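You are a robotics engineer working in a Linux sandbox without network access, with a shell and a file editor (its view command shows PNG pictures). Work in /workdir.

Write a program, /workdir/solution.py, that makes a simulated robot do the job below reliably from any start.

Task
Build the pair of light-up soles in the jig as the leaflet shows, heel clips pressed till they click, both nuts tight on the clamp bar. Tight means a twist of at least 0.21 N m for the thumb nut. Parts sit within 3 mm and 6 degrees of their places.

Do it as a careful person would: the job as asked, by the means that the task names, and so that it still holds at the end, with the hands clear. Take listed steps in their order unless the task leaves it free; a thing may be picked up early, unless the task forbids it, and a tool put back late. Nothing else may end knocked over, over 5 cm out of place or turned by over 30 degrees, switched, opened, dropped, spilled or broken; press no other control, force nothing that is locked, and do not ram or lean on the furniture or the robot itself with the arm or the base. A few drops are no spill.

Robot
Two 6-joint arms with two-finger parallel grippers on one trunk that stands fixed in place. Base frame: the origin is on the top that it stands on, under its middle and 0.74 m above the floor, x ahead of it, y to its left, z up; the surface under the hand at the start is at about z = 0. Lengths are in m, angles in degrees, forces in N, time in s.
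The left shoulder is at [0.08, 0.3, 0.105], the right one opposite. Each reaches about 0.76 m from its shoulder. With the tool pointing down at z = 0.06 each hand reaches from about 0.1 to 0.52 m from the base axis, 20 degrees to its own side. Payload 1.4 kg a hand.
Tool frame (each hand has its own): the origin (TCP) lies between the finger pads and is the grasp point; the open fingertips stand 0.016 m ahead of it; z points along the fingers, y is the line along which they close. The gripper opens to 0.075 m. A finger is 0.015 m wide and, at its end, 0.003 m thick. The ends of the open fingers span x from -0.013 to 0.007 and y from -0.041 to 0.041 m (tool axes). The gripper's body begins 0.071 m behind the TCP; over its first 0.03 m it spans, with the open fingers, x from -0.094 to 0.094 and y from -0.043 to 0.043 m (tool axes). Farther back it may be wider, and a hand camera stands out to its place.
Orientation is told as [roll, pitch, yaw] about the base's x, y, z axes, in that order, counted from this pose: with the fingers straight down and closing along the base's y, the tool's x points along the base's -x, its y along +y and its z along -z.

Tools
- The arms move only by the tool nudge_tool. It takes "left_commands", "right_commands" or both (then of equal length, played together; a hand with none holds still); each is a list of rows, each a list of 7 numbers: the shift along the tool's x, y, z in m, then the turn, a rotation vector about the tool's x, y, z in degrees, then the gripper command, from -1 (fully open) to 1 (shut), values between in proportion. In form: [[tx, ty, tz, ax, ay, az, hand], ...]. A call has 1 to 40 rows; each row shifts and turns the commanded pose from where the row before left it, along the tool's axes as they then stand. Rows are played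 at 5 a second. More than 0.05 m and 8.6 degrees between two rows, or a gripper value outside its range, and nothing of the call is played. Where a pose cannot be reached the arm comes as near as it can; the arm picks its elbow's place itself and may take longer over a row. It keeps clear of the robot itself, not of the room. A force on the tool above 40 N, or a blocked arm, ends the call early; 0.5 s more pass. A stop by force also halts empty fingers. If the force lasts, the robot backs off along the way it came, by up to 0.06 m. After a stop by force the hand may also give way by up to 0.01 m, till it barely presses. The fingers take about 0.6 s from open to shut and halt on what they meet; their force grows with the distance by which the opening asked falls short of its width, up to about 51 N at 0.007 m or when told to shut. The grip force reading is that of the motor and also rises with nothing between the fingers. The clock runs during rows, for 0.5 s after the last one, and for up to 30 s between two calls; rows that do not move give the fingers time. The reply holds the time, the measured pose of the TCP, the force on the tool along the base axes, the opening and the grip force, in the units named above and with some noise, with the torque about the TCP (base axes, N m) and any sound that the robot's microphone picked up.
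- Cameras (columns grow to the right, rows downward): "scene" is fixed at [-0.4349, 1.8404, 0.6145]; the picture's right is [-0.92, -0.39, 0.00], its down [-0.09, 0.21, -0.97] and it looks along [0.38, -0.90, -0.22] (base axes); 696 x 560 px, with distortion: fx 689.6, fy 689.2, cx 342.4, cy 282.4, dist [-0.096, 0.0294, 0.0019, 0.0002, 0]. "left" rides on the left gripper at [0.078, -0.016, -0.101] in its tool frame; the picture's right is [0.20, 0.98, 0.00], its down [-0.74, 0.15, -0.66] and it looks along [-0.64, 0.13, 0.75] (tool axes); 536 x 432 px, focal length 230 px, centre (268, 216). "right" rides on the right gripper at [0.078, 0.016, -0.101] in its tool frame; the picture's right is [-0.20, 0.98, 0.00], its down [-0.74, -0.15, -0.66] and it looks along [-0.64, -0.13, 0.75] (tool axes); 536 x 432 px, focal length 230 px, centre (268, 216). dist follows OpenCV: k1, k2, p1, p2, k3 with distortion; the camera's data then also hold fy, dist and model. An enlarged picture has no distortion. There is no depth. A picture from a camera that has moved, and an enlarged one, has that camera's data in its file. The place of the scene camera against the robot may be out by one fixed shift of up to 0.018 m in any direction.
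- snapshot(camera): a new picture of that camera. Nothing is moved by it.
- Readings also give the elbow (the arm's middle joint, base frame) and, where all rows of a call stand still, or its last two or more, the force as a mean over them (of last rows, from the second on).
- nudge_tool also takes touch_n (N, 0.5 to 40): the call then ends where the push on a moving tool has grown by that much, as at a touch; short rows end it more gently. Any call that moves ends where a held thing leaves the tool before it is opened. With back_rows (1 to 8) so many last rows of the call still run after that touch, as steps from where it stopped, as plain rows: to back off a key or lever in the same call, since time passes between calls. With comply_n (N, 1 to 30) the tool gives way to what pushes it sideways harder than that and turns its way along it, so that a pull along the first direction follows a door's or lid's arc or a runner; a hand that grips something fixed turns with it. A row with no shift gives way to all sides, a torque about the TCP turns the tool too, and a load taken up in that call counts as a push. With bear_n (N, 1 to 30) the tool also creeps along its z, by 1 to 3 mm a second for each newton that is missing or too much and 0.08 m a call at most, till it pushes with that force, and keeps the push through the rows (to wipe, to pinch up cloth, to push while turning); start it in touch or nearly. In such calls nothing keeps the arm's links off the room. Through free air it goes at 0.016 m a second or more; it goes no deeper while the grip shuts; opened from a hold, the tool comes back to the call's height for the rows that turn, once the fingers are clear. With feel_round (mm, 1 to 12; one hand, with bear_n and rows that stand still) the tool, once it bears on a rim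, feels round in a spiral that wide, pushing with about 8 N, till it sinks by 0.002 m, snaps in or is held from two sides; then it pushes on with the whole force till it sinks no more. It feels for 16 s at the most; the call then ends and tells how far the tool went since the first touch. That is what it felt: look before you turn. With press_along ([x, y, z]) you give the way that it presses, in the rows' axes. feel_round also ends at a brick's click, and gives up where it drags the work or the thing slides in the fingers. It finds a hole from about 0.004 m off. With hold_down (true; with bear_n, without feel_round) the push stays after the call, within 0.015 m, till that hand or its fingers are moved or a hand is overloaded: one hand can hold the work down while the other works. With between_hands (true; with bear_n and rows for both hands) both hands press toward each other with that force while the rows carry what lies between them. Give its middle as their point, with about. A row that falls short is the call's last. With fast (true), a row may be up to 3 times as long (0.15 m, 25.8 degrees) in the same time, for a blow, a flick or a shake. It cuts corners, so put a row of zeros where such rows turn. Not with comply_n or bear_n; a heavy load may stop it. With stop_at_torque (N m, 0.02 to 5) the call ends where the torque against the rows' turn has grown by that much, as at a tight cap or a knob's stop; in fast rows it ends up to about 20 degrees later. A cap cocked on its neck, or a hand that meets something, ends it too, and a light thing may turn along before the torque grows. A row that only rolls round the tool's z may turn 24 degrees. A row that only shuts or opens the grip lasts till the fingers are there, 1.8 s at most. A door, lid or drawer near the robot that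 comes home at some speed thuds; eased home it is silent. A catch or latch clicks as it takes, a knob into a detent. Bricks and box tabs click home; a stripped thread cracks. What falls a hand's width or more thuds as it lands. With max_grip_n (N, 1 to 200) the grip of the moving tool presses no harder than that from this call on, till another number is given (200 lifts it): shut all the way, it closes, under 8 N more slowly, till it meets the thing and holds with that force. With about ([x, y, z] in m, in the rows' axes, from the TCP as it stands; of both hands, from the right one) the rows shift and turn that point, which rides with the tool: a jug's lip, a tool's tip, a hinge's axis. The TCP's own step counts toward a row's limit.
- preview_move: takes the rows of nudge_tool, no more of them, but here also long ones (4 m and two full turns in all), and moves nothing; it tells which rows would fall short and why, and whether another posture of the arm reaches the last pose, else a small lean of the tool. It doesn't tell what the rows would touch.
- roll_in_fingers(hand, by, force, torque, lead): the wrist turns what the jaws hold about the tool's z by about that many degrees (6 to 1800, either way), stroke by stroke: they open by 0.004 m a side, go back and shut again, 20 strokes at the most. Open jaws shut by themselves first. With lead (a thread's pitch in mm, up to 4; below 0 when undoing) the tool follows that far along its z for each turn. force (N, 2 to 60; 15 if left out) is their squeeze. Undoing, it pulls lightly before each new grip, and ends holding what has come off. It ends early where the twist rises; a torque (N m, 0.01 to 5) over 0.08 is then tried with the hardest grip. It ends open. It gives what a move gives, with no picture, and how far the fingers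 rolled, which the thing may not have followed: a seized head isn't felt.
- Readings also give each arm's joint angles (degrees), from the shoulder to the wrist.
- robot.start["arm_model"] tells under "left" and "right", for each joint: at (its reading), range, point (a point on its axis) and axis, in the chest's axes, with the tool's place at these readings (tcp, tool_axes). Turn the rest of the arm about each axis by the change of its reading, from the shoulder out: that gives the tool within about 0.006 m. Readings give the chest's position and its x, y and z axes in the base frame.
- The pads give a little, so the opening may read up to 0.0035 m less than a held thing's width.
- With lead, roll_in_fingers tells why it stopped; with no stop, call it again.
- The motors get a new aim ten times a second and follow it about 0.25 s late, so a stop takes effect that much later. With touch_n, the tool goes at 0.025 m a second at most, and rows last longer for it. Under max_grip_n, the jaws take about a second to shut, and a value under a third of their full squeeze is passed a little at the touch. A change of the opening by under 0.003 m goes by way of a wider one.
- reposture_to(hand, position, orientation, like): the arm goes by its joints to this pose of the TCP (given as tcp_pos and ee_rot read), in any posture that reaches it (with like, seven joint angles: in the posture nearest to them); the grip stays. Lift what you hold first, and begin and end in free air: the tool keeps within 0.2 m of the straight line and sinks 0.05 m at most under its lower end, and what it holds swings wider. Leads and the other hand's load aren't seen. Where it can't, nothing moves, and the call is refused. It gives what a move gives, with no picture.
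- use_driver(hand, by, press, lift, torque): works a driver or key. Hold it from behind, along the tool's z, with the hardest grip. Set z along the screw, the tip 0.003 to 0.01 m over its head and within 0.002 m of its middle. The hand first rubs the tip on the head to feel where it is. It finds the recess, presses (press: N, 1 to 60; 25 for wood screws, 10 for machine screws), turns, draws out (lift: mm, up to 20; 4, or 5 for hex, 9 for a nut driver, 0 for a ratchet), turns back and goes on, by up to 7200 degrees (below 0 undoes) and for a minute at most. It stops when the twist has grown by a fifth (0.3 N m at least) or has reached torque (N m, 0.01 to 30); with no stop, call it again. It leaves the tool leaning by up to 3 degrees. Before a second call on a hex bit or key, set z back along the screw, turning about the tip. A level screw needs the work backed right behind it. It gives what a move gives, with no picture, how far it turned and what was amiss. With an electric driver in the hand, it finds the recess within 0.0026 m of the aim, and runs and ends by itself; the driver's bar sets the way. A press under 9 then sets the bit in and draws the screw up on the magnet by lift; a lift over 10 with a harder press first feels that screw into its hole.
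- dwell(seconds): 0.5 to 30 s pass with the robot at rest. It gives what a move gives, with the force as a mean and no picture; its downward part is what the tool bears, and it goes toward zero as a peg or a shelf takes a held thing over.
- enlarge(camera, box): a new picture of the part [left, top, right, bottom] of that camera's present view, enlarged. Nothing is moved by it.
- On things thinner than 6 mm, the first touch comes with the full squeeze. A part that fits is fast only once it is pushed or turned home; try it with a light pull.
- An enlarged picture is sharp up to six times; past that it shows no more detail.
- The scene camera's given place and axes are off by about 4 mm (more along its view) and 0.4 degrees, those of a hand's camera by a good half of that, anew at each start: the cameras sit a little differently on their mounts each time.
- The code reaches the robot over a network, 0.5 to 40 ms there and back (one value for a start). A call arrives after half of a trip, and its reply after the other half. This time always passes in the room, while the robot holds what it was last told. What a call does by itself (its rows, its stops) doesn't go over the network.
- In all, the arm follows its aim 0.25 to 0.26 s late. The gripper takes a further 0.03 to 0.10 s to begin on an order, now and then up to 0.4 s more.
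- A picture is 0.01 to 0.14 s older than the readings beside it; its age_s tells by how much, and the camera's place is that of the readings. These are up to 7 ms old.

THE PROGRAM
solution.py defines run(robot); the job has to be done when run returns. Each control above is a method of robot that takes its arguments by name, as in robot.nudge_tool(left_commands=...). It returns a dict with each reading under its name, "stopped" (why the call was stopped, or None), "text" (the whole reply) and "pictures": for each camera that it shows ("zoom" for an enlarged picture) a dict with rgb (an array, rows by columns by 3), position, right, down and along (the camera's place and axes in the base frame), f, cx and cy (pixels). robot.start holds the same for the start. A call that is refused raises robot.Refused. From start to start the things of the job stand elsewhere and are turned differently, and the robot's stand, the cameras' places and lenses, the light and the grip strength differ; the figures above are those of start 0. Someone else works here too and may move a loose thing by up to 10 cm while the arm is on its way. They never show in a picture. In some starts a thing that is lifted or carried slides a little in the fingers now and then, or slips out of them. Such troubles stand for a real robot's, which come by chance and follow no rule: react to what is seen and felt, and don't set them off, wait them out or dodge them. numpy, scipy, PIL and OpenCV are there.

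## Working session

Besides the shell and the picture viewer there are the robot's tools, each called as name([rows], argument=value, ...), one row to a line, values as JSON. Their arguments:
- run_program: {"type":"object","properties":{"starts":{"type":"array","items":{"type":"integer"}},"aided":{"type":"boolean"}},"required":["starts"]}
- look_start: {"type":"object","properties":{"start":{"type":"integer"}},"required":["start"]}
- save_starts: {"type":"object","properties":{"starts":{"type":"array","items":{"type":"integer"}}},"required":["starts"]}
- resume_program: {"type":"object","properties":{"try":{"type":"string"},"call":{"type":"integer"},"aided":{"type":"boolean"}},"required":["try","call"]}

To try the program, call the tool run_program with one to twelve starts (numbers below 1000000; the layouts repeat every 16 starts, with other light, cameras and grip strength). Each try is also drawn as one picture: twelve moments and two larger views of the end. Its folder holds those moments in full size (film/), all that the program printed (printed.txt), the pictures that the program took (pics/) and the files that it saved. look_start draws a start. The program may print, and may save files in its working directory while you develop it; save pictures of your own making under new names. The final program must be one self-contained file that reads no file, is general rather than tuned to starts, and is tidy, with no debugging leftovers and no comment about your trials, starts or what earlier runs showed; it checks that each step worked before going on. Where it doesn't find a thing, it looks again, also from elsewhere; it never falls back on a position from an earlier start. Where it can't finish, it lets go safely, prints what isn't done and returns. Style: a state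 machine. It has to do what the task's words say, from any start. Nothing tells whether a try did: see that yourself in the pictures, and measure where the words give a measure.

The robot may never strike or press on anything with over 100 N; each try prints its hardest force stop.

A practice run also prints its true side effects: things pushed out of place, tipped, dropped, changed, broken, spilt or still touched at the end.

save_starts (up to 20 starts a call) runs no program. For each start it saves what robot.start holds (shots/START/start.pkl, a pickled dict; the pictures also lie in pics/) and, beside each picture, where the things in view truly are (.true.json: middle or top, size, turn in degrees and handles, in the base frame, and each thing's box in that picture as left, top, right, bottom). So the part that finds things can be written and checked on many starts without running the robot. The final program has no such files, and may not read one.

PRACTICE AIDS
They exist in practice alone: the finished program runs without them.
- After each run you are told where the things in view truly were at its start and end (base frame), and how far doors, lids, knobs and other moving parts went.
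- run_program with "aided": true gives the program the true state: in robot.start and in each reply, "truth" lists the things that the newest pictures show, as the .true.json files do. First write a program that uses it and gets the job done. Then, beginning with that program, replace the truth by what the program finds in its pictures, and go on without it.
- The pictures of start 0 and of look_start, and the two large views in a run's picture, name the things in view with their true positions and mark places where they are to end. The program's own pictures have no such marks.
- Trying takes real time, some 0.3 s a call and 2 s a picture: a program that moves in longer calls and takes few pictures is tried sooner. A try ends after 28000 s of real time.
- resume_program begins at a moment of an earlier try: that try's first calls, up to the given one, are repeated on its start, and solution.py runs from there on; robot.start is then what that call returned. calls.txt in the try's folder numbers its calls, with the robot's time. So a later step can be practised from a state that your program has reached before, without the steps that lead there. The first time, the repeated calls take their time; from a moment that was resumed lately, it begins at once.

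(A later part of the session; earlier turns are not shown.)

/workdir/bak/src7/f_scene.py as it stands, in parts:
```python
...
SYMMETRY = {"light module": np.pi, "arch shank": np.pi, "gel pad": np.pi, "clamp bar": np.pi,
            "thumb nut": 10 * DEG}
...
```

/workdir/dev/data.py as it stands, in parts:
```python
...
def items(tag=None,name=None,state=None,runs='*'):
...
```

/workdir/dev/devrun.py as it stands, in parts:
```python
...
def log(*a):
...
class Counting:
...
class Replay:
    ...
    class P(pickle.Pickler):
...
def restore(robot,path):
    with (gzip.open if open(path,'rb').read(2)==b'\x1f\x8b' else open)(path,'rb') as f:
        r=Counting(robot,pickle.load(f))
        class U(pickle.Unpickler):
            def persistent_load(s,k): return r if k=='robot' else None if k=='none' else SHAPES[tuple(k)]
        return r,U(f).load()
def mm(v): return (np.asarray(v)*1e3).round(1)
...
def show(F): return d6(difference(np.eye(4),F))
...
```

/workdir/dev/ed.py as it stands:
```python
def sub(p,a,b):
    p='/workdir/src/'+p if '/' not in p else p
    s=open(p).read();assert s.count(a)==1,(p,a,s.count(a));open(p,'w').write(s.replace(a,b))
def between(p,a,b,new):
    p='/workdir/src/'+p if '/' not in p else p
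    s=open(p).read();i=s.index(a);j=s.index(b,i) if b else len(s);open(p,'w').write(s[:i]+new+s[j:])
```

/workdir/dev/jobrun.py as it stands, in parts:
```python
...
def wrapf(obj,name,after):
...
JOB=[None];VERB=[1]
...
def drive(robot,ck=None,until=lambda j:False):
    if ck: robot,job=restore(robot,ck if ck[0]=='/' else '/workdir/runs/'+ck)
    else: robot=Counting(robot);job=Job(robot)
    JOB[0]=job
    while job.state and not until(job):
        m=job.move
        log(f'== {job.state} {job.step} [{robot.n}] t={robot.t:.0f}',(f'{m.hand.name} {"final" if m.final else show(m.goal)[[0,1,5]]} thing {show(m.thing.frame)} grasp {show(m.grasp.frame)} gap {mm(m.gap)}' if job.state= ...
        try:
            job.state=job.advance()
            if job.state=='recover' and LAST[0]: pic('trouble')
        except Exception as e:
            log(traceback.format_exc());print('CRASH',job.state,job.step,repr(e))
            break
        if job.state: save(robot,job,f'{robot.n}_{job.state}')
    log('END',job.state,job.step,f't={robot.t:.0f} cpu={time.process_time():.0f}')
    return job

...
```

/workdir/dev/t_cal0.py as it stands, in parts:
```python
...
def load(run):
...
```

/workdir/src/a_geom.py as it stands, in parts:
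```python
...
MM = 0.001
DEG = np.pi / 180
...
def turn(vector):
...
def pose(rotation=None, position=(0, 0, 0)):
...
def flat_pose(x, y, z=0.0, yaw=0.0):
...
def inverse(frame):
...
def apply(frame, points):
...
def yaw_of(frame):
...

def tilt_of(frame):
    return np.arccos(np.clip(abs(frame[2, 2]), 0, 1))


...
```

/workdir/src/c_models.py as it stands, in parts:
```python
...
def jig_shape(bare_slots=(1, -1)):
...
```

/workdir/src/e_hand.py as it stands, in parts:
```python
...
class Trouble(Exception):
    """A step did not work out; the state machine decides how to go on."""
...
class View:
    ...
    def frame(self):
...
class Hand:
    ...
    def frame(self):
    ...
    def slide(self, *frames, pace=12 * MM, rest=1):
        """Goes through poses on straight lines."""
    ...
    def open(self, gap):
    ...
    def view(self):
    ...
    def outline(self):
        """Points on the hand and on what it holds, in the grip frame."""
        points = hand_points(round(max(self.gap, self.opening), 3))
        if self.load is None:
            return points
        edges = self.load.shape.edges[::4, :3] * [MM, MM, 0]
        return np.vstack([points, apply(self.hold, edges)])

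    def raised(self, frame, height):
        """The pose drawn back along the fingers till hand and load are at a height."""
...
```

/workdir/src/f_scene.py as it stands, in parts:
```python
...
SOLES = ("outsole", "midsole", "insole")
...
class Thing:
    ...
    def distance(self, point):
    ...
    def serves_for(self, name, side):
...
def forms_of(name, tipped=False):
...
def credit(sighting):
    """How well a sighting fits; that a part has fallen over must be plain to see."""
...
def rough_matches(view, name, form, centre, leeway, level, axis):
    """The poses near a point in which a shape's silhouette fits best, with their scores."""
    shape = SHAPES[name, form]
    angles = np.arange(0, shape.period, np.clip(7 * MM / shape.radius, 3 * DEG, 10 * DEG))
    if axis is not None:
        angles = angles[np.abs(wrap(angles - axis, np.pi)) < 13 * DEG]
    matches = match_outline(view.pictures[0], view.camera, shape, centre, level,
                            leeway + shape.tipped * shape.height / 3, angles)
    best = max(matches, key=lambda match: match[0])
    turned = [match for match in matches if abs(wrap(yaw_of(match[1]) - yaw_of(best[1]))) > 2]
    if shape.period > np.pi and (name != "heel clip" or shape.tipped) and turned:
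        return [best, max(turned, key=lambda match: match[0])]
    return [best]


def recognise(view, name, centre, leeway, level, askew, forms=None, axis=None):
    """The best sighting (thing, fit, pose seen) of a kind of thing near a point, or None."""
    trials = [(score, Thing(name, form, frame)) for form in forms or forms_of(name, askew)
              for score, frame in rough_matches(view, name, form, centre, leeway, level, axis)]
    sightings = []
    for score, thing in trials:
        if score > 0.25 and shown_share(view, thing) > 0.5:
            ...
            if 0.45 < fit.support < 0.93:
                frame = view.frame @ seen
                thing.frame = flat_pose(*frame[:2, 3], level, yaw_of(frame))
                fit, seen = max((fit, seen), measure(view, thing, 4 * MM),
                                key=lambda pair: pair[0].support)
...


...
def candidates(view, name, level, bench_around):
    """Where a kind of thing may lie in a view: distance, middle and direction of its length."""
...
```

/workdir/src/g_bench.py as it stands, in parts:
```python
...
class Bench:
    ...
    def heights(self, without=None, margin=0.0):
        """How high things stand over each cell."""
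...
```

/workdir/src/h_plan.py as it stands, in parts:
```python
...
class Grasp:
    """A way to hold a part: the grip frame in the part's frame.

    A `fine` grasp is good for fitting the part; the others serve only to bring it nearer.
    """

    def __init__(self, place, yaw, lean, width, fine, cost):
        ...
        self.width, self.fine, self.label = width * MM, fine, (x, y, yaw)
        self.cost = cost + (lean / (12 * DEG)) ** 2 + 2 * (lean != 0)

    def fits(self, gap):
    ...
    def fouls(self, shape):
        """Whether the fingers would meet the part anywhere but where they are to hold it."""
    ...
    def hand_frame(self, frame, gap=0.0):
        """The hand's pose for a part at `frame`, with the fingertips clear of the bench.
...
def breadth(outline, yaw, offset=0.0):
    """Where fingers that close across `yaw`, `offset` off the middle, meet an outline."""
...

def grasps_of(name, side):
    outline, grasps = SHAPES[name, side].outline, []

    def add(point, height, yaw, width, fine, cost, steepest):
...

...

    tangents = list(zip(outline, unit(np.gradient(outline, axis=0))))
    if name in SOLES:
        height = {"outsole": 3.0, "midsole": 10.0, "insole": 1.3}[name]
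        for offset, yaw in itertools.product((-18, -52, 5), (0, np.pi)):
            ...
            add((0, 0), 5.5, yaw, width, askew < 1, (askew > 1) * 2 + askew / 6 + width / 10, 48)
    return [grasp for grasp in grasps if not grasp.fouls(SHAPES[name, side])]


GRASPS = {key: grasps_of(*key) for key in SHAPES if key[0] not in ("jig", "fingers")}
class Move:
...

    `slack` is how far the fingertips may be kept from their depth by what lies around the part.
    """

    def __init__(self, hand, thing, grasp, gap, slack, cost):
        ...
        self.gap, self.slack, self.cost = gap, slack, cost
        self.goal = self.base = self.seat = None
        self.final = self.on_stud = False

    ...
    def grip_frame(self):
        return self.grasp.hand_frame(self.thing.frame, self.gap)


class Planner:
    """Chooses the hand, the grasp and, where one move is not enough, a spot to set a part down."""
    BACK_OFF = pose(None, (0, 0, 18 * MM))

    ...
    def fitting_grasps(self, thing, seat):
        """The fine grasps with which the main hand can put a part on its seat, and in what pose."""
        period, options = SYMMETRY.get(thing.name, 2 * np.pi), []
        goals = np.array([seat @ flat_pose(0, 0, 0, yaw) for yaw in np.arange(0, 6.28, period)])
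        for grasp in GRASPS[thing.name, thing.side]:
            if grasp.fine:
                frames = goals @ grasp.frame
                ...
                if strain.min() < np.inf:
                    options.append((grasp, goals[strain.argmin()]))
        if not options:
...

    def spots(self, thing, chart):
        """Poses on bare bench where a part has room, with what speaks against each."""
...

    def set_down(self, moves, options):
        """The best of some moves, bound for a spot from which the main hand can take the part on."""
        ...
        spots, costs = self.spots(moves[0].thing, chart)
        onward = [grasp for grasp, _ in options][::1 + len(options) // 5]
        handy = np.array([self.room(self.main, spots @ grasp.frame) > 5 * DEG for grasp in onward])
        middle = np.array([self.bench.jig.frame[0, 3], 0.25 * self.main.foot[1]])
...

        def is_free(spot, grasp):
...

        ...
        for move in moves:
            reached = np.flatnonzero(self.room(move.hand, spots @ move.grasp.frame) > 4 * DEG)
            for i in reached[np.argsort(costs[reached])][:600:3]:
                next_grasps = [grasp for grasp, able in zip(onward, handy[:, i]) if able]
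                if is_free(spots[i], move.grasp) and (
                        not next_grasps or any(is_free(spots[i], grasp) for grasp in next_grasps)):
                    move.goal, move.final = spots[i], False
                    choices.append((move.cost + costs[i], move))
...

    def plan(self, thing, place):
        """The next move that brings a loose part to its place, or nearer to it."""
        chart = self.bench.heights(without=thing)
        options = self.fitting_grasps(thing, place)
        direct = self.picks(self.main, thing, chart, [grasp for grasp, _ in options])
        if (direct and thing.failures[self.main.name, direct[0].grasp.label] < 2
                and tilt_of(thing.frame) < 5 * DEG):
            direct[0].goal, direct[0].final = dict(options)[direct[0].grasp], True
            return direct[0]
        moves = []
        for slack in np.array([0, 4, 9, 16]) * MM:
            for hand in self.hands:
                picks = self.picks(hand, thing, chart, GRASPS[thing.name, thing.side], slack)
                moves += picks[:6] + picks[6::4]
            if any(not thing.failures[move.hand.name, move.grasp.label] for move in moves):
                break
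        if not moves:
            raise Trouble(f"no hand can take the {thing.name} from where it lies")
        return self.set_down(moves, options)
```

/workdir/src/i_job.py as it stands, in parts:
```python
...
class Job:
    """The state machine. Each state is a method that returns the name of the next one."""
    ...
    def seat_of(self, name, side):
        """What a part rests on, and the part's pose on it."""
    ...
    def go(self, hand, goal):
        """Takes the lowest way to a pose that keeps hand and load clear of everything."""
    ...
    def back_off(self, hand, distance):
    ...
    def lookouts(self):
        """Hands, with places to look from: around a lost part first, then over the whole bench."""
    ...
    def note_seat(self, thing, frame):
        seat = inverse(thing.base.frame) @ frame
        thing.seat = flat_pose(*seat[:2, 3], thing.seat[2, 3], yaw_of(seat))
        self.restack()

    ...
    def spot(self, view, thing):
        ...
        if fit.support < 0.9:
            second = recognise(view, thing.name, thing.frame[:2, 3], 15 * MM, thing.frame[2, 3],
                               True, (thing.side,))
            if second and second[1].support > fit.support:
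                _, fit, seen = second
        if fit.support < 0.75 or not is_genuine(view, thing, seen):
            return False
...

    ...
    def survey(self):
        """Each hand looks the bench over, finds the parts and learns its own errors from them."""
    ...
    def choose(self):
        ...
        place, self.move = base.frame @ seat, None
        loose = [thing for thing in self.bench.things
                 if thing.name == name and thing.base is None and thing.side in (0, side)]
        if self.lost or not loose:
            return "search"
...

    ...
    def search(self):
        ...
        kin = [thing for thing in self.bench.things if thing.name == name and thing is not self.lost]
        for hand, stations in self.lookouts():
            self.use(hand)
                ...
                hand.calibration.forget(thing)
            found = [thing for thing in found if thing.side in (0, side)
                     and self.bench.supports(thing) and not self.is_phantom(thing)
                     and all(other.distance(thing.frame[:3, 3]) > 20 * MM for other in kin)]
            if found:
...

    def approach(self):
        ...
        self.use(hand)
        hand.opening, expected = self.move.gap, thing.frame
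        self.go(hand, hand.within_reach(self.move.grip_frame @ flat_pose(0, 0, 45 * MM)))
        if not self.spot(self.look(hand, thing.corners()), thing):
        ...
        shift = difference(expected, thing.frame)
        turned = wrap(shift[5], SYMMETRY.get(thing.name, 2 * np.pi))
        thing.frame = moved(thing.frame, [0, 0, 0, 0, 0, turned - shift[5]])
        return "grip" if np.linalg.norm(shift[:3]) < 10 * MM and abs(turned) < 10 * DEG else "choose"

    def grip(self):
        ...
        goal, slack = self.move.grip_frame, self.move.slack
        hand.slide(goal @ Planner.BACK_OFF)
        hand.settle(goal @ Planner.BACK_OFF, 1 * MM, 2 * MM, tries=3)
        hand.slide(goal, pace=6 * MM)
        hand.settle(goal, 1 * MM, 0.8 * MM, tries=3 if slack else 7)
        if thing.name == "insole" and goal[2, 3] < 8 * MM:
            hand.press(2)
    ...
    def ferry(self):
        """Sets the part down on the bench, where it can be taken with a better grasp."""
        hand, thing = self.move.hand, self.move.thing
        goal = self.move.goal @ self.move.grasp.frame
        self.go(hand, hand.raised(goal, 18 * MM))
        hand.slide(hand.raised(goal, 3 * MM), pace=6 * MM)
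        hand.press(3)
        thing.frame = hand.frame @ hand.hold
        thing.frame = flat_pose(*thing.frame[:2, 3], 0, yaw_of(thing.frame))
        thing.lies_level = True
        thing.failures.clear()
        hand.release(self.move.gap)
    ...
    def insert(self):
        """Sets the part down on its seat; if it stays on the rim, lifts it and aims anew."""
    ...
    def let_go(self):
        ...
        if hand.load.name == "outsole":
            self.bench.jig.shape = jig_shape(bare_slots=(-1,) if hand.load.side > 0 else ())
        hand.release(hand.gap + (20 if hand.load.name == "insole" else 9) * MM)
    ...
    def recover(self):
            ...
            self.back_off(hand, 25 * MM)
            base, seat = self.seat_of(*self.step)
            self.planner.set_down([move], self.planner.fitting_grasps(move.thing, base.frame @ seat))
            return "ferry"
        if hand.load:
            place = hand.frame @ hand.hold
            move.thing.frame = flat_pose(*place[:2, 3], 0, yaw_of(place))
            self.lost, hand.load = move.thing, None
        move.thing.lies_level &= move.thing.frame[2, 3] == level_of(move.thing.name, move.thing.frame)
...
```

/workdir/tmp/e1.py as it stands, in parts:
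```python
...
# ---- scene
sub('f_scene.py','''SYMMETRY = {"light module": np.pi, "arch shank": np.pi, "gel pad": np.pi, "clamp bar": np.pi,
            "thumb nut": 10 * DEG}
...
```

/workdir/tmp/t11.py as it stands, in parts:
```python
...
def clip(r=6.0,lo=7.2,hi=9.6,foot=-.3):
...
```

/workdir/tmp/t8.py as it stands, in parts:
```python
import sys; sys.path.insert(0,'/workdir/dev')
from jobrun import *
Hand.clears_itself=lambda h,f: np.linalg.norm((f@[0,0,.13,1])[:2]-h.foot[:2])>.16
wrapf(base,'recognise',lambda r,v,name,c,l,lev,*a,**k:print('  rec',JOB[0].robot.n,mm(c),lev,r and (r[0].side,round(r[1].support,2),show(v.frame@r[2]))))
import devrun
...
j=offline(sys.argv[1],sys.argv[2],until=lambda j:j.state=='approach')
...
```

```bash
cd /workdir; cat > tmp/e2.py <<'EOF'
import sys;sys.path.insert(0,'/workdir/dev')
from ed import *
sub('f_scene.py','''    if shape.period > np.pi and (name != "heel clip" or shape.tipped) and turned:''','''    if turned and shape.period > np.pi:''')
sub('h_plan.py','''    A `fine` grasp is good for fitting the part; the others serve only to bring it nearer.
    """
''','''    A `fine` grasp is good for fitting the part; the others serve only to bring it nearer. The
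    `landing` is the grasp as it is when the part has been set down.
    """
''')
sub('h_plan.py','''        self.cost = cost + (lean / (12 * DEG)) ** 2 + 2 * (lean != 0)
''','''        self.cost, self.landing = cost + (lean / (12 * DEG)) ** 2 + 2 * (lean != 0), self
''')
sub('h_plan.py','''def grasps_of(name, side):
    outline, grasps = SHAPES[name, side].outline, []
''','''def righting_grasps(shape, middle):
    """Grasps along the axis about which a part has fallen.

    Most of them land it with another lean of the hand, and so turn it back onto its feet.
    """
    middle, grasps = apply(shape.lie, middle), []
    for spin, way, lean in itertools.product(np.arange(0, 6.28, shape.period), (1, -1), range(-40, 49, 8)):
        yaw = spin + (way < 0) * np.pi
        tip = middle - turn([0, 0, yaw]) @ turn([0, -lean * DEG, 0]) @ [0, 0, 4]
        place, width = (*tip[:2], max(tip[2], 2.5)), breadth(shape.outline, 0, middle[0])[1]
        grasps.append(Grasp(place, yaw, lean * DEG, width, False, 0))
        for landing in (44, -34):
            back = np.sign(shape.fall) * way * (landing - lean)
            if back >= shape.least_turn:
                grasp = Grasp(place, yaw, lean * DEG, width, False, abs(90 - back) / 2.5)
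                final = (way < 0) * np.pi - shape.yaw * DEG
                hand = pose(turn([0, 0, final]) @ turn([0, -landing * DEG, 0]))
                points = apply(hand @ inverse(grasp.frame), shape.edges[:, :3] * MM) / MM
                grasp.landing = Grasp((*-points[:, :2].mean(0), max(-points[:, 2].min(), 2.5)),
                                      final, landing * DEG, width, False, 0)
                grasps.append(grasp)
    return grasps


def grasps_of(name, form):
    shape = SHAPES[name, form]
    outline, grasps = shape.outline, []
''')
sub('h_plan.py','''    if name in SOLES:
        height = {''','''    if shape.tipped:
        middle = {"heel clip": (12, 0, 9.4), "thumb nut": (0, 0, 10.6)}.get(name, (0, 0, 5.7))
        grasps = righting_grasps(shape, middle)
    elif name in SOLES:
        height = {''')
sub('h_plan.py','if not grasp.fouls(SHAPES[name, side])]','if not grasp.fouls(shape)]')
sub('h_plan.py','''    `slack` is how far the fingertips may be kept from their depth by what lies around the part.
    """
''','''    `slack` is how far the fingertips may be kept from their depth by what lies around the part;
    `onward` are the grasps with which the part is to be taken on if it is set down.
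    """
''')
sub('h_plan.py','''self.goal = self.base = self.seat = None''','''self.goal = self.base = self.seat = self.onward = None''')
sub('h_plan.py','''        period, options = SYMMETRY.get(thing.name, 2 * np.pi), []
        goals = np.array([seat @ flat_pose(0, 0, 0, yaw) for yaw in np.arange(0, 6.28, period)])
        for grasp in GRASPS[thing.name, thing.side]:
''','''        upright, options = (thing.name, 0 if thing.shape.tipped else thing.form), {}
        yaws = np.arange(0, 6.28, SHAPES[upright].period)
        goals = np.array([seat @ flat_pose(0, 0, 0, yaw) for yaw in yaws])
        for grasp in GRASPS[upright]:
''')
sub('h_plan.py','''options.append((grasp, goals[strain.argmin()]))''','''options[grasp] = goals[strain.argmin()]''')
sub('h_plan.py','''    def set_down(self, moves, options):''','''    def set_down(self, moves, onward):''')
sub('h_plan.py','''        onward = [grasp for grasp, _ in options][::1 + len(options) // 5]
''','''        onward = onward[::1 + len(onward) // 8]
''')
sub('h_plan.py','''spots @ move.grasp.frame) > 4 * DEG)''','''spots @ move.grasp.landing.frame) > 4 * DEG)''')
sub('h_plan.py','''is_free(spots[i], move.grasp) and (''','''is_free(spots[i], move.grasp.landing) and (''')
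sub('h_plan.py','''move.goal, move.final = spots[i], False''','''move.goal, move.final, move.onward = spots[i], False, onward''')
between('h_plan.py','''    def plan(self, thing, place):''',None,'''    def plan(self, thing, place):
        """The next move that brings a loose part to its place, or nearer to it."""
        chart, grasps = self.bench.heights(without=thing), GRASPS[thing.name, thing.form]
        goals = self.fitting_grasps(thing, place)
        if thing.shape.tipped:
            onward = [grasp for grasp in grasps if grasp.landing is not grasp]
            grasps = [grasp for grasp in grasps if grasp.landing is grasp]
            moves = [move for hand in self.hands for move in self.picks(hand, thing, chart, onward)[:12]
                     if move.failures < 2]
            if moves:
                return self.set_down(moves, list(goals))
        else:
            onward = list(goals)
            moves = self.picks(self.main, thing, chart, onward)
            if moves and moves[0].failures < 2 and tilt_of(thing.frame) < 5 * DEG:
                moves[0].goal, moves[0].final, moves[0].onward = goals[moves[0].grasp], True, onward
                return moves[0]
        moves = []
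        for slack in np.array([0, 4, 9, 16]) * MM:
            for hand in self.hands:
                picks = self.picks(hand, thing, chart, grasps, slack)
                moves += picks[:6] + picks[6::4]
            if any(not move.failures for move in moves):
                break
        if not moves:
            raise Trouble(f"no hand can take the {thing.name} from where it lies")
        return self.set_down(moves, onward)
''')
sub('h_plan.py','''        return self.grasp.hand_frame(self.thing.frame, self.gap)
''','''        return self.grasp.hand_frame(self.thing.frame, self.gap)

    @property
    def failures(self):
        return self.thing.failures[self.hand.name, self.grasp.label]
''')
# ---- job
sub('i_job.py','''            second = recognise(view, thing.name, thing.frame[:2, 3], 15 * MM, thing.frame[2, 3],
                               True, (thing.side,))
''','''            second = recognise(view, thing.name, thing.frame[:2, 3], 15 * MM, thing.frame[2, 3],
                               True, (thing.form,))
''')
sub('i_job.py','''        loose = [thing for thing in self.bench.things
                 if thing.name == name and thing.base is None and thing.side in (0, side)]
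''','''        loose = [thing for thing in self.bench.things if thing.serves_for(name, side) and not thing.base]
''')
sub('i_job.py','''if thing.side in (0, side)
''','''if thing.serves_for(name, side)
''')
sub('i_job.py','''and all(other.distance(thing.frame[:3, 3]) > 20 * MM for other in kin)]''','''and all(other.distance(thing.frame[:3, 3]) > apart for other in kin)]''')
sub('i_job.py','''        for hand, stations in self.lookouts():''','''        apart = np.clip(SHAPES[name, forms_of(name)[0]].radius, 20 * MM, 40 * MM)
        for hand, stations in self.lookouts():''')
sub('i_job.py','SYMMETRY.get(thing.name, 2 * np.pi))','thing.shape.period)')
sub('i_job.py','hand.load.side > 0','hand.load.form > 0')
sub('i_job.py','''        goal = self.move.goal @ self.move.grasp.frame
''','''        goal = self.move.goal @ self.move.grasp.landing.frame
''')
sub('i_job.py','''        hand.slide(goal @ Planner.BACK_OFF)
        return "choose"
''','''        hand.slide(goal @ Planner.BACK_OFF)
        if thing.shape.tipped:
            thing.frame, self.lost = self.move.goal, thing
        return "choose"
''')
sub('i_job.py','''            base, seat = self.seat_of(*self.step)
            self.planner.set_down([move], self.planner.fitting_grasps(move.thing, base.frame @ seat))
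''','''            self.planner.set_down([move], move.onward)
''')
sub('e_hand.py','''        edges = self.load.shape.edges[::4, :3] * [MM, MM, 0]
        return np.vstack([points, apply(self.hold, edges)])
''','''        edges = self.load.shape.edges[::4, :3] * MM
        return np.vstack([points, apply(self.hold, edges), apply(self.hold, edges * [1, 1, 0])])
''')
sub('/workdir/dev/devrun.py','''        return r,U(f).load()''','''        j=U(f).load()
        def fix(t):
            if t is not None and 'side' in t.__dict__: t.form=t.__dict__.pop('side')
        if getattr(j,'bench',None):
            for t in j.bench.things+[j.lost]: fix(t)
            for t in j.bench.things:
                if 'slices' not in t.shape.__dict__: t.shape=jig_shape(()if len(j.built)>1 else (-1,) if j.built else (1,-1))
        return r,j''')
EOF
python3 tmp/e2.py; cat > tmp/t1.py <<'EOF'
import sys,time;sys.path.insert(0,'/workdir/dev')
t=time.time()
from devrun import *
print(time.time()-t)
for k,s in SHAPES.items():
    if s.tipped:
        G=GRASPS[k];T=[g for g in G if g.landing is not g]
        print(k,mm(s.height),mm(s.radius),len(G),len(T),mm(G[0].width))
        for g in sorted(T,key=lambda g:g.cost)[:2]:
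            fin=g.landing.frame@inverse(g.frame)@pose(s.lie[:3,:3],s.lie[:3,3]*MM)
            print('    ',round(g.cost,1),show(g.frame),'->',show(g.landing.frame),'upright at',show(fin))
EOF
python3 tmp/t1.py; sed -i 's/r\[0\]\.side/r[0].form/' tmp/t8.py; time python3 tmp/t8.py 034_start93 495_search
```

```text
3.4216206073760986
('light module', 'on its end') 31.8 15.0 64 16 27.8
     14.7 [-2.12  0.   12.5   0.   32.    0.  ] -> [  2.78  -0.     6.5    0.   -44.     0.  ] upright at [-1.38 -0.    3.84  0.   14.    0.  ]
     14.7 [  2.12  -0.    12.5  -49.61   0.   173.03] -> [  2.78   0.     6.5    0.   -44.     0.  ] upright at [  1.38   0.    14.91 178.66   0.   -21.94]
('light module', 'on its side') 27.8 16.9 64 16 31.8
     14.7 [-2.12  0.   10.51  0.   32.    0.  ] -> [  0.    -2.78   6.32 -34.4  -34.4  -85.15] upright at [ 0.    1.38  3.67 14.    0.    0.  ]
     14.7 [  2.12  -0.    10.51 -49.61   0.   173.03] -> [ -0.    -2.78   6.32 -34.4  -34.4  -85.15] upright at [  -0.     -1.38   14.73    0.   -178.66  -21.94]
('arch shank', 'on its end') 35.7 10.6 64 16 17.9
     14.7 [-2.12  0.   14.48  0.   32.    0.  ] -> [  2.78  -0.     6.98   0.   -44.     0.  ] upright at [-1.38 -0.    4.32  0.   14.    0.  ]
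     14.7 [  2.12  -0.    14.48 -49.61   0.   173.03] -> [  2.78   0.     6.98   0.   -44.     0.  ] upright at [  1.38   0.    15.39 178.66   0.   -21.94]
('arch shank', 'on its side') 17.9 18.8 64 16 35.7
     14.7 [-2.12  0.    5.54  0.   32.    0.  ] -> [  0.    -2.78   6.32 -34.4  -34.4  -85.15] upright at [ 0.    1.38  3.67 14.    0.    0.  ]
     14.7 [  2.12  -0.     5.54 -49.61   0.   173.03] -> [ -0.    -2.78   6.32 -34.4  -34.4  -85.15] upright at [  -0.     -1.38   14.73    0.   -178.66  -21.94]
('gel pad', 'on its end') 33.6 22.4 64 16 43.4
     14.7 [-2.12  0.   13.39  0.   32.    0.  ] -> [  2.78  -0.     6.71   0.   -44.     0.  ] upright at [-1.38 -0.    4.06  0.   14.    0.  ]
     14.7 [  2.12  -0.    13.39 -49.61   0.   173.03] -> [  2.78   0.     6.71   0.   -44.     0.  ] upright at [  1.38   0.    15.12 178.66   0.   -21.94]
('gel pad', 'on its side') 43.4 17.7 64 16 33.6
     14.7 [-2.12  0.   18.32  0.   32.    0.  ] -> [ -0.    -2.78   7.91 -34.4  -34.4  -85.15] upright at [-0.    1.38  5.25 14.    0.    0.  ]
     14.7 [  2.12  -0.    18.32 -49.61   0.   173.03] -> [  0.    -2.78   7.91 -34.4  -34.4  -85.15] upright at [   0.     -1.38   16.31    0.   -178.66  -21.94]
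('heel clip', 'on its back') 41.4 34.5 32 8 66.5
     14.7 [  2.22   0.    29.   -49.61   0.   173.03] -> [ 12.22  -0.    13.89  67.43  -0.   166.89] upright at [  5.63  -0.     4.74   0.   -14.    -0.  ]
     14.8 [  1.73   0.    28.74 -37.42   0.   176.07] -> [ 11.52  -0.    17.79  67.43  -0.   166.89] upright at [  6.69  -0.     7.45   0.   -22.    -0.  ]
('heel clip', 'on its ends') 41.4 34.5 32 8 66.5
     14.7 [-2.22  0.    5.63  0.   32.    0.  ] -> [ 17.89  -0.     8.23   0.   -44.     0.  ] upright at [ 1.19 -0.    4.89  0.   14.    0.  ]
     14.8 [-1.73  0.    5.37  0.   24.    0.  ] -> [ 17.25  -0.     9.03   0.   -44.     0.  ] upright at [-0.18 -0.    7.69  0.   22.    0.  ]
('heel clip', 'on its head') 18.6 39.0 26 2 66.5
     15.5 [ -9.11   0.     6.34 -61.56   0.   169.14] -> [ -4.63  -0.    30.32  67.43  -0.   166.89] upright at [  8.75  -0.    22.25  -0.   -96.    -0.  ]
     21.2 [ -8.71   0.     6.72   0.   -48.     0.  ] -> [-4.62 -0.   30.07  0.   34.    0.  ] upright at [  8.59  -0.    22.81  -0.   -98.    -0.  ]
('thumb nut', 'on its rim') 29.1 16.6 28 4 29.1
     14.7 [ 0.48  0.   11.11  0.   32.    0.  ] -> [  3.34   0.     9.33   0.   -44.     0.  ] upright at [-2.    0.    1.92  0.   14.    0.  ]
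     15.5 [ 0.03  0.   11.44  0.   40.    0.  ] -> [  3.02   0.     8.49   0.   -44.     0.  ] upright at [-0.87  0.    0.83  0.    6.    0.  ]
('thumb nut', 'on its head') 16.0 14.6 312 24 29.1
     15.5 [-2.59  0.    6.04  0.   40.    0.  ] -> [  1.4   0.   12.5   0.  -44.    0. ] upright at [-8.24  0.   16.1   0.   96.    0.  ]
     15.5 [ -2.25  -1.29   6.04 -10.47  39.07  28.76] -> [  1.4    0.    12.54   0.   -44.     0.  ] upright at [-8.24  0.   16.14 25.07 93.57 22.58]
  rec 497 [314.1  77.2] 0.0 ('on its back', np.float64(0.88), array([303.19,  80.92,   0.78,   0.03,   0.3 ,  61.52]))
  rec 497 [306.  79.] 0.018000000000000002 ('on its back', np.float64(0.79), array([299.55,  81.26,  14.4 ,  -0.35,   1.15,  61.79]))
  rec 497 [297.9  80.8] 0.036000000000000004 None
497 [303.49  80.95   0.     0.     0.    61.51] True left [  1.2    0.    28.55 -25.05   0.   178.25] [ 304.06   82.01   28.55   16.53    9.83 -117.6 ] 0.075 0.0 [284.  52.   0.   0.   0.  90.]
real	0m7.258s
user	0m7.000s
sys	0m0.428s
```

```bash
cd /workdir; cat dev/t_survey.py; ls runs | tail -30 | tr '\n' ' '; ls runs/034_start93 | head -30 | tr '\n' ' '; df -h /workdir | tail -1
```

```text
"""replays the survey of runs with the present code, then plans the whole job"""
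from t_plan import *
for run in sys.argv[1:]:
    os.makedirs('/workdir/tmp/off',exist_ok=True);os.chdir('/workdir/tmp/off');t0=time.time()
    rb=Counting(Replay(run));job=Job(rb);JOB[0]=job
    snaps=[n for n in sorted(rb.r.tr) if rb.r.tr[n][0]=='snapshot']
    def sweep(hand,stations):
        vs=[]
        for s in stations: rb.r.n=snaps.pop(0)-1;vs.append(hand.view())
        return vs
    job.sweep=sweep;job.park=lambda h:0
    for h in job.hands: h.travel=lambda *a,**k:0
    job.survey()
    c=collections.Counter(t.name for t in job.bench.things)
    print(run[4:],'missing',{k:v-c[k] for k,v in COUNTS.items() if c[k]!=v},'shanks',[round(t.merit,2) for t in job.bench.things if t.name=='arch shank'],'unsupported',[t.name for t in job.bench.things if job.bench.look_up(job.bench.leaflet,t.frame[:3,3])])
    print('   ',job.main.name[0],simulate(job),round(time.time()-t0),flush=True)
030_start68 030_start69 030_start70 030_start71 030_start72 030_start73 030_start74 030_start75 031_start76 031_start77 031_start78 031_start79 032_start80 032_start81 033_start80 033_start81 033_start82 033_start83 033_start84 033_start85 033_start86 033_start87 034_start88 034_start89 034_start90 034_start91 034_start92 034_start93 034_start94 034_start95 calls.txt ck_1095_finish.pkl ck_1095_give_up.pkl ck_110_choose.pkl ck_111_approach.pkl ck_114_grip.pkl ck_118_fit.pkl ck_119_recover.pkl ck_121_choose.pkl ck_121_search.pkl ck_123_choose.pkl ck_124_approach.pkl ck_127_grip.pkl ck_131_fit.pkl ck_137_insert.pkl ck_140_let_go.pkl ck_144_check.pkl ck_146_approach.pkl ck_146_choose.pkl ck_149_grip.pkl ck_156_fit.pkl ck_160_recover.pkl ck_162_choose.pkl ck_162_search.pkl ck_164_approach.pkl ck_164_choose.pkl ck_167_grip.pkl ck_172_fit.pkl ck_178_insert.pkl ck_182_let_go.pkl /dev/vda        252G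   13G   69G  16% /
```

```bash
cd /workdir; cat > dev/t_tip.py <<'EOF'
"""how often does a tipped form win for upright parts (survey views)?"""
from t_plan import *
import base
for run in sys.argv[1:]:
    os.makedirs('/workdir/tmp/off',exist_ok=True);os.chdir('/workdir/tmp/off');t0=time.time()
    rb=Counting(Replay(run));job=Job(rb);JOB[0]=job
    snaps=[n for n in sorted(rb.r.tr) if rb.r.tr[n][0]=='snapshot'];VS=[]
    def sweep(hand,stations):
        vs=[]
        for s in stations: rb.r.n=snaps.pop(0)-1;vs.append(hand.view());vs[-1].n=rb.r.n
        VS.extend(vs);return vs
    job.sweep=sweep;job.park=lambda h:0
    for h in job.hands: h.travel=lambda *a,**k:0
    job.survey()
    c=collections.Counter(t.name for t in job.bench.things)
    print(run[4:],'missing',{k:v-c[k] for k,v in COUNTS.items() if c[k]!=v},round(time.time()-t0),flush=True)
    for name in ('light module','arch shank','gel pad','heel clip','thumb nut'):
        out=[];n=0
        for v in VS:
            for d,centre,axis in candidates(v,name,0.0,0.0):
                if d>.2: continue
                real=min(t.distance(centre) for t in job.bench.things if t.name==name)<.025
                if n>=8 and real: continue
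                lee=max(10*MM,SHAPES[name,0].radius/2)
                u=recognise(v,name,centre,lee,0.0,True,(0,));t=recognise(v,name,centre,lee,0.0,True,forms_of(name,True)[1:])
                su,st=(x[1].support if x else 0 for x in (u,t))
                if real: n+=1
                if real or t: out.append(('' if real else 'X')+'%.2f/%.2f'%(su,st)+(f'!{v.n}{t[0].form[6:]}' if st>su+.04 else ''))
        print('  ',name,' '.join(out),flush=True)
EOF
cd dev; (python3 t_tip.py 034_start88 034_start89 034_start90 > ../tmp/tip1.txt 2>&1 &); timeout 570 python3 t_tip.py 034_start91 034_start92 034_start94 > ../tmp/tip2.txt 2>&1; cat ../tmp/tip1.txt ../tmp/tip2.txt
```

```text
start88 missing {} 76
   light module 0.74/0.00 0.93/0.00 0.96/0.00 0.94/0.00 0.94/0.00
   arch shank 0.98/0.00 0.76/0.00 0.96/0.00 0.89/0.00 0.97/0.00 0.99/0.00
   gel pad 1.00/0.00 1.00/0.00 0.97/0.00 0.96/0.00
   heel clip 0.94/0.84 0.89/0.90 0.95/0.93 0.96/0.82
   thumb nut 0.98/0.00 0.99/0.00 0.99/0.00 1.00/0.00 1.00/0.00 0.98/0.00
start89 missing {} 59
   light module 0.94/0.00 0.98/0.00 1.00/0.00 0.98/0.00 0.98/0.00 0.98/0.00
   arch shank 0.94/0.00 0.94/0.00 0.89/0.00 0.98/0.00 0.97/0.79
   gel pad 0.97/0.00 0.99/0.00 0.99/0.00 0.93/0.00 1.00/0.00 0.93/0.00 0.98/0.00
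   heel clip 0.92/0.79 0.95/0.77 0.93/0.80
   thumb nut 0.99/0.79 0.98/0.00
start90 missing {} 65
   light module 0.75/0.00
   arch shank 0.99/0.00 0.87/0.00 0.99/0.00 0.96/0.00
   gel pad 0.96/0.00 0.94/0.00 1.00/0.00
   heel clip 0.95/0.85 0.95/0.91 0.96/0.82
   thumb nut 0.98/0.00 1.00/0.00 0.99/0.00 0.99/0.00
start91 missing {} 67
   light module 0.85/0.00 0.90/0.00 0.96/0.00 0.76/0.00 0.90/0.00 0.98/0.00
   arch shank 0.98/0.00 0.86/0.00 0.98/0.00 0.96/0.00 0.99/0.00 0.84/0.00
   gel pad 
   heel clip 0.90/0.00 0.90/0.00
   thumb nut 0.97/0.00 1.00/0.00
start92 missing {} 57
   light module 0.93/0.00 0.98/0.00
   arch shank 0.87/0.00 0.96/0.00 0.96/0.00
   gel pad 0.91/0.00 0.93/0.00 1.00/0.00 1.00/0.00 0.99/0.00 0.98/0.00
   heel clip 0.97/0.78 0.95/0.87
   thumb nut 0.99/0.00 0.99/0.00 1.00/0.76 1.00/0.76 1.00/0.78 0.99/0.00
start94 missing {} 73
   light module 0.99/0.00 0.86/0.00 0.83/0.00 0.97/0.00 0.96/0.00 0.98/0.00
   arch shank 0.98/0.00 0.98/0.00 1.00/0.00 0.98/0.00 0.96/0.00
   gel pad 0.00/0.00 0.00/0.00 0.96/0.00 0.98/0.00 0.98/0.00 1.00/0.00 0.98/0.00 0.99/0.00
   heel clip 0.91/0.77 0.89/0.87 0.97/0.84 0.99/0.92 0.92/0.91
   thumb nut 0.96/0.00 0.99/0.00 0.98/0.00 1.00/0.00 1.00/0.76 0.99/0.76 0.99/0.76 1.00/0.76
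```

```bash
cd /workdir; cat > tmp/e3.py <<'EOF'
import sys;sys.path.insert(0,'/workdir/dev')
from ed import *
between('i_job.py','''            second = recognise(view, thing.name, thing.frame[:2, 3], 15''','''        if fit.support < 0.75 or not is_genuine''','''            second = recognise(view, thing.name, thing.frame[:2, 3], 15 * MM, thing.frame[2, 3],
                               True, [thing.form] if thing.name in SOLES else None)
            if second and credit(second) > credit((thing, fit, seen)):
                other, fit, seen = second
                thing.form, thing.shape = other.form, other.shape
''')
sub('i_job.py','''        hand.opening, expected = self.move.gap, thing.frame
''','''        hand.opening, expected, form = self.move.gap, thing.frame, thing.form
''')
sub('i_job.py','''        return "grip" if np.linalg.norm(shift[:3]) < 10 * MM and abs(turned) < 10 * DEG else "choose"
''','''        as_planned = np.linalg.norm(shift[:3]) < 10 * MM and abs(turned) < 10 * DEG
        return "grip" if as_planned and thing.form == form else "choose"
''')
sub('i_job.py','''        thing.frame = hand.frame @ hand.hold
        thing.frame = flat_pose(*thing.frame[:2, 3], 0, yaw_of(thing.frame))
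        thing.lies_level = True
''','''        thing.frame, thing.lies_level = laid_down(hand.frame @ hand.hold), True
''')
sub('i_job.py','''        if thing.shape.tipped:
            thing.frame, self.lost = self.move.goal, thing
''','''        if thing.shape.tipped:
            self.lost = thing
''')
sub('i_job.py','''            place = hand.frame @ hand.hold
            move.thing.frame = flat_pose(*place[:2, 3], 0, yaw_of(place))
''','''            move.thing.frame = laid_down(hand.frame @ hand.hold)
''')
sub('f_scene.py','''                frame = view.frame @ seen
                thing.frame = flat_pose(*frame[:2, 3], level, yaw_of(frame))
''','''                thing.frame = laid_down(view.frame @ seen, level)
''')
sub('i_job.py','''        seat = inverse(thing.base.frame) @ frame
        thing.seat = flat_pose(*seat[:2, 3], thing.seat[2, 3], yaw_of(seat))
''','''        thing.seat = laid_down(inverse(thing.base.frame) @ frame, thing.seat[2, 3])
''')
sub('a_geom.py','''def tilt_of(frame):''','''def laid_down(frame, height=0.0):
    return flat_pose(*frame[:2, 3], height, yaw_of(frame))


def tilt_of(frame):''')
sub('/workdir/dev/jobrun.py',"""{m.hand.name} {"final" """,'''{m.thing.form} {m.hand.name} {"final" ''')
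EOF
python3 tmp/e3.py
cat > dev/x_tip.py <<'EOF'
"""tips each small part over before it is fitted"""
from jobrun import *
def run(robot):
    seed=int(abs(robot.start['left_tcp_pos'][0]*1e4+robot.start['right_tcp_pos'][2]*1e5+robot.start['left_ft_force'][0]*1e3));rng=np.random.default_rng(seed)
    todo={};plan=Planner.plan;ferry=Job.ferry
    def tipping(thing,sign,yaws):
        sh=thing.shape;out=[]
        mid=np.array({"heel clip": (12, 0, 9.4), "thumb nut": (0, 0, 10.6)}.get(thing.name, (0, 0, 5.7)),float)
        if sh.tipped: mid=apply(sh.lie,mid)
        for y0 in yaws:
          for way in(1,-1):
            for lean in range(-40,49,8):
                yaw=y0+(way<0)*np.pi;tip=mid-turn([0,0,yaw])@turn([0,-lean*DEG,0])@[0,0,4]
                w=breadth(sh.outline,y0,mid[0] if y0==0 else 0)[1]
                for landing in(44,-34):
                    t=sign*way*(lean-landing)
                    if t>=66:
                        g=Grasp((*tip[:2],max(tip[2],2.5)),yaw,lean*DEG,w,False,abs(90-t)/2.5)
                        H=pose(turn([0,0,yaw])@turn([0,-landing*DEG,0]));P=apply(H@inverse(g.frame),sh.edges[:,:3]*MM)/MM
                        g.landing=Grasp((*-P[:,:2].mean(0),max(-P[:,2].min(),2.5)),yaw,landing*DEG,w,False,0)
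                        if not g.fouls(sh): out.append(g)
        return out
    def plan2(P,thing,place):
        j=JOB[0]
        if thing.name in (*POCKETS,'heel clip','thumb nut'):
            if j.step not in todo: todo[j.step]=[1+(thing.name not in POCKETS and rng.random()<.4),rng.choice([1,-1]),rng.choice([0,np.pi/2]) if thing.name in POCKETS else 0]
            n,sign,y0=todo[j.step]
            if n>0:
                if thing.shape.tipped: sign=np.sign(thing.shape.fall);y0=0
                yaws=np.arange(12)*30*DEG if thing.name=='thumb nut' and not thing.shape.tipped else [y0]
                G=tipping(thing,sign,yaws);chart=P.bench.heights(without=thing)
                moves=[m for h in P.hands for m in P.picks(h,thing,chart,G)[:10]]
                if moves:
                    m=P.set_down(moves,list(P.fitting_grasps(thing,place)));m.tip=True;return m
        return plan(P,thing,place)
    def ferry2(j):
        m=j.move
        if not getattr(m,'tip',0): return ferry(j)
        todo[j.step][0]-=1
        if rng.random()<.5:
            h=m.hand;goal=m.goal@m.grasp.landing.frame;z=rng.uniform(4,30)*MM
            j.go(h,h.raised(goal,max(z,.018)));h.slide(h.raised(goal,z));m.thing.frame=laid_down(h.frame@h.hold);h.open(m.gap);h.load=None;j.back_off(h,.02)
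            log('   TIP dropped from',mm(z))
        else: ferry(j);log('   TIP set')
        j.lost=m.thing;return 'choose'
    Planner.plan=plan2;Job.ferry=ferry2
    wrapf(Bench,'add',lambda r,b,t:log('   FOUND',t.name,t.form,round(t.merit,2),t.lies_level,show(t.frame)))
    drive(robot)
EOF
echo "import sys;sys.path.insert(0,'/workdir/dev');from x_tip import run" > solution.py; python3 tmp/t8.py 034_start93 495_search | tail -1
```

```text
497 [303.49  80.95   0.     0.     0.    61.51] True left [  1.2    0.    28.55 -25.05   0.   178.25] [ 304.06   82.01   28.55   16.53    9.83 -117.6 ] 0.075 0.0 [284.  52.   0.   0.   0.  90.]
```

run_program(starts=[96,97])

```text
start 96: the program ran to its end; ended at 1873 s after 1101 calls; force stops 0; side effects: none; picture: runs/035_start96/film.png
truly, at the start (base frame, m): lilac outsole middle [0.305, -0.354, 0.006], turned -86.0 degrees; white midsole middle [0.184, 0.166, 0.012], turned -92.0 degrees; light module middle [0.473, 0.02, 0.006], turned -175.0 degrees; arch shank middle [0.345, 0.146, 0.006], turned -118.0 degrees; gel pad middle [0.519, 0.146, 0.006], turned 153.0 degrees; pink insole middle [0.256, 0.271, 0.02], turned -98.0 degrees; lilac outsole middle [0.305, 0.054, 0.006], turned -93.0 degrees; white midsole middle [0.244, -0.461, 0.012], turned -93.0 degrees; light module middle [0.423, -0.654, 0.006], turned 19.0 degrees; arch shank middle [0.455, -0.421, 0.006], turned -66.0 degrees; gel pad middle [0.478, -0.483, 0.006], turned 105.0 degrees; pink insole middle [0.289, -0.556, 0.02], turned -90.0 degrees; clamp bar middle [0.476, -0.164, 0.006], turned -88.0 degrees; heel clip middle [0.617, 0.19, 0.01], turned -173.0 degrees; thumb nut middle [0.395, 0.238, 0.008], turned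 -64.0 degrees; heel clip middle [0.376, -0.463, 0.01], turned 93.0 degrees
truly, at the end (base frame, m): lilac outsole middle [0.329, -0.096, 0.018], turned -90.0 degrees; white midsole middle [0.329, -0.096, 0.027], turned -90.0 degrees; light module middle [0.275, -0.097, 0.029], turned -90.0 degrees; arch shank middle [0.316, -0.097, 0.029], turned 90.0 degrees; pink insole middle [0.256, 0.271, 0.02], turned -98.0 degrees; lilac outsole middle [0.328, -0.205, 0.018], turned -90.0 degrees; white midsole middle [0.328, -0.205, 0.027], turned -90.0 degrees; light module middle [0.273, -0.204, 0.029], turned 89.0 degrees; arch shank middle [0.314, -0.205, 0.029], turned 91.0 degrees; pink insole middle [0.289, -0.556, 0.02], turned -90.0 degrees; clamp bar middle [0.476, -0.164, 0.006], turned -88.0 degrees; heel clip middle [0.336, 0.049, 0.01], turned -151.0 degrees; thumb nut middle [0.395, 0.238, 0.008], turned -64.0 degrees; heel clip middle [0.263, -0.096, 0.038], turned -91.0 degrees; thumb nut middle [0.474, -0.34, 0.008], turned -61.0 degrees; insole rest middle [0.289, -0.555, 0.009], turned -90.0 degrees
fit: the midsole does not sit right in the fingers
grip: the right arm did not get to its goal
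grip: the right arm did not get to its goal
ferry: the right arm was stopped: stopped in row 4 (right hand): the held thing left the tool; the commanded pose is now the measured one
snap: the heel clip does not click
snap: the heel clip does not click
snap: the heel clip does not click
snap: the heel clip does not click
snap: the heel clip does not click
snap: the heel clip does not click
snap: the heel clip does not click
snap: the heel clip does not click
snap: the heel clip does not click
snap: the heel clip does not click
Not done: right heel clip, left insole, right insole, clamp bar, left thumb nut, right thumb nut

start 97: the program ran to its end; ended at 1378 s after 850 calls; force stops 0; side effects: none; picture: runs/035_start97/film.png
truly, at the start (base frame, m): lilac outsole middle [0.255, 0.046, 0.006], turned -86.0 degrees; white midsole middle [0.266, 0.561, 0.012], turned -86.0 degrees; light module middle [0.504, 0.498, 0.006], turned 60.0 degrees; arch shank middle [0.405, 0.551, 0.006], turned -102.0 degrees; gel pad middle [0.494, 0.755, 0.006], turned 21.0 degrees; pink insole middle [0.333, 0.658, 0.02], turned -87.0 degrees; lilac outsole middle [0.255, 0.454, 0.006], turned -93.0 degrees; white midsole middle [0.211, -0.061, 0.012], turned -99.0 degrees; light module middle [0.381, 0.077, 0.006], turned -158.0 degrees; arch shank middle [0.401, 0.005, 0.006], turned -85.0 degrees; gel pad middle [0.42, 0.135, 0.006], turned -165.0 degrees; pink insole middle [0.191, -0.189, 0.02], turned -70.0 degrees; clamp bar middle [0.479, 0.09, 0.006], turned 92.0 degrees; heel clip middle [0.547, 0.659, 0.01], turned -70.0 degrees; thumb nut middle [0.426, 0.412, 0.008], turned -33.0 degrees; heel clip middle [0.346, -0.25, 0.01], turned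 1.0 degrees
truly, at the end (base frame, m): lilac outsole middle [0.279, 0.305, 0.018], turned -89.0 degrees; white midsole middle [0.278, 0.305, 0.027], turned -89.0 degrees; light module middle [0.226, 0.196, 0.029], turned -90.0 degrees; arch shank middle [0.265, 0.304, 0.029], turned -90.0 degrees; gel pad middle [0.32, 0.196, 0.029], turned 89.0 degrees; pink insole middle [0.333, 0.658, 0.02], turned -87.0 degrees; lilac outsole middle [0.28, 0.195, 0.018], turned -90.0 degrees; white midsole middle [0.28, 0.196, 0.027], turned -90.0 degrees; light module middle [0.223, 0.304, 0.029], turned 91.0 degrees; arch shank middle [0.267, 0.197, 0.029], turned 89.0 degrees; gel pad middle [0.318, 0.305, 0.029], turned 91.0 degrees; pink insole middle [0.191, -0.189, 0.02], turned -70.0 degrees; clamp bar middle [0.479, 0.09, 0.006], turned 92.0 degrees; heel clip middle [0.275, 0.052, 0.01], turned -31.0 degrees; thumb nut middle [0.426, 0.412, 0.008], turned -33.0 degrees; heel clip middle [0.346, -0.25, 0.01], turned 1.0 degrees
snap: the heel clip does not click
snap: the heel clip does not click
snap: the heel clip does not click
snap: the heel clip does not click
snap: the heel clip does not click
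snap: the heel clip does not click
snap: the heel clip does not click
snap: the heel clip does not click
snap: the heel clip does not click
snap: the heel clip does not click
snap: the heel clip does not click
Not done: left heel clip, right heel clip, left insole, right insole, clamp bar, left thumb nut, right thumb nut
```

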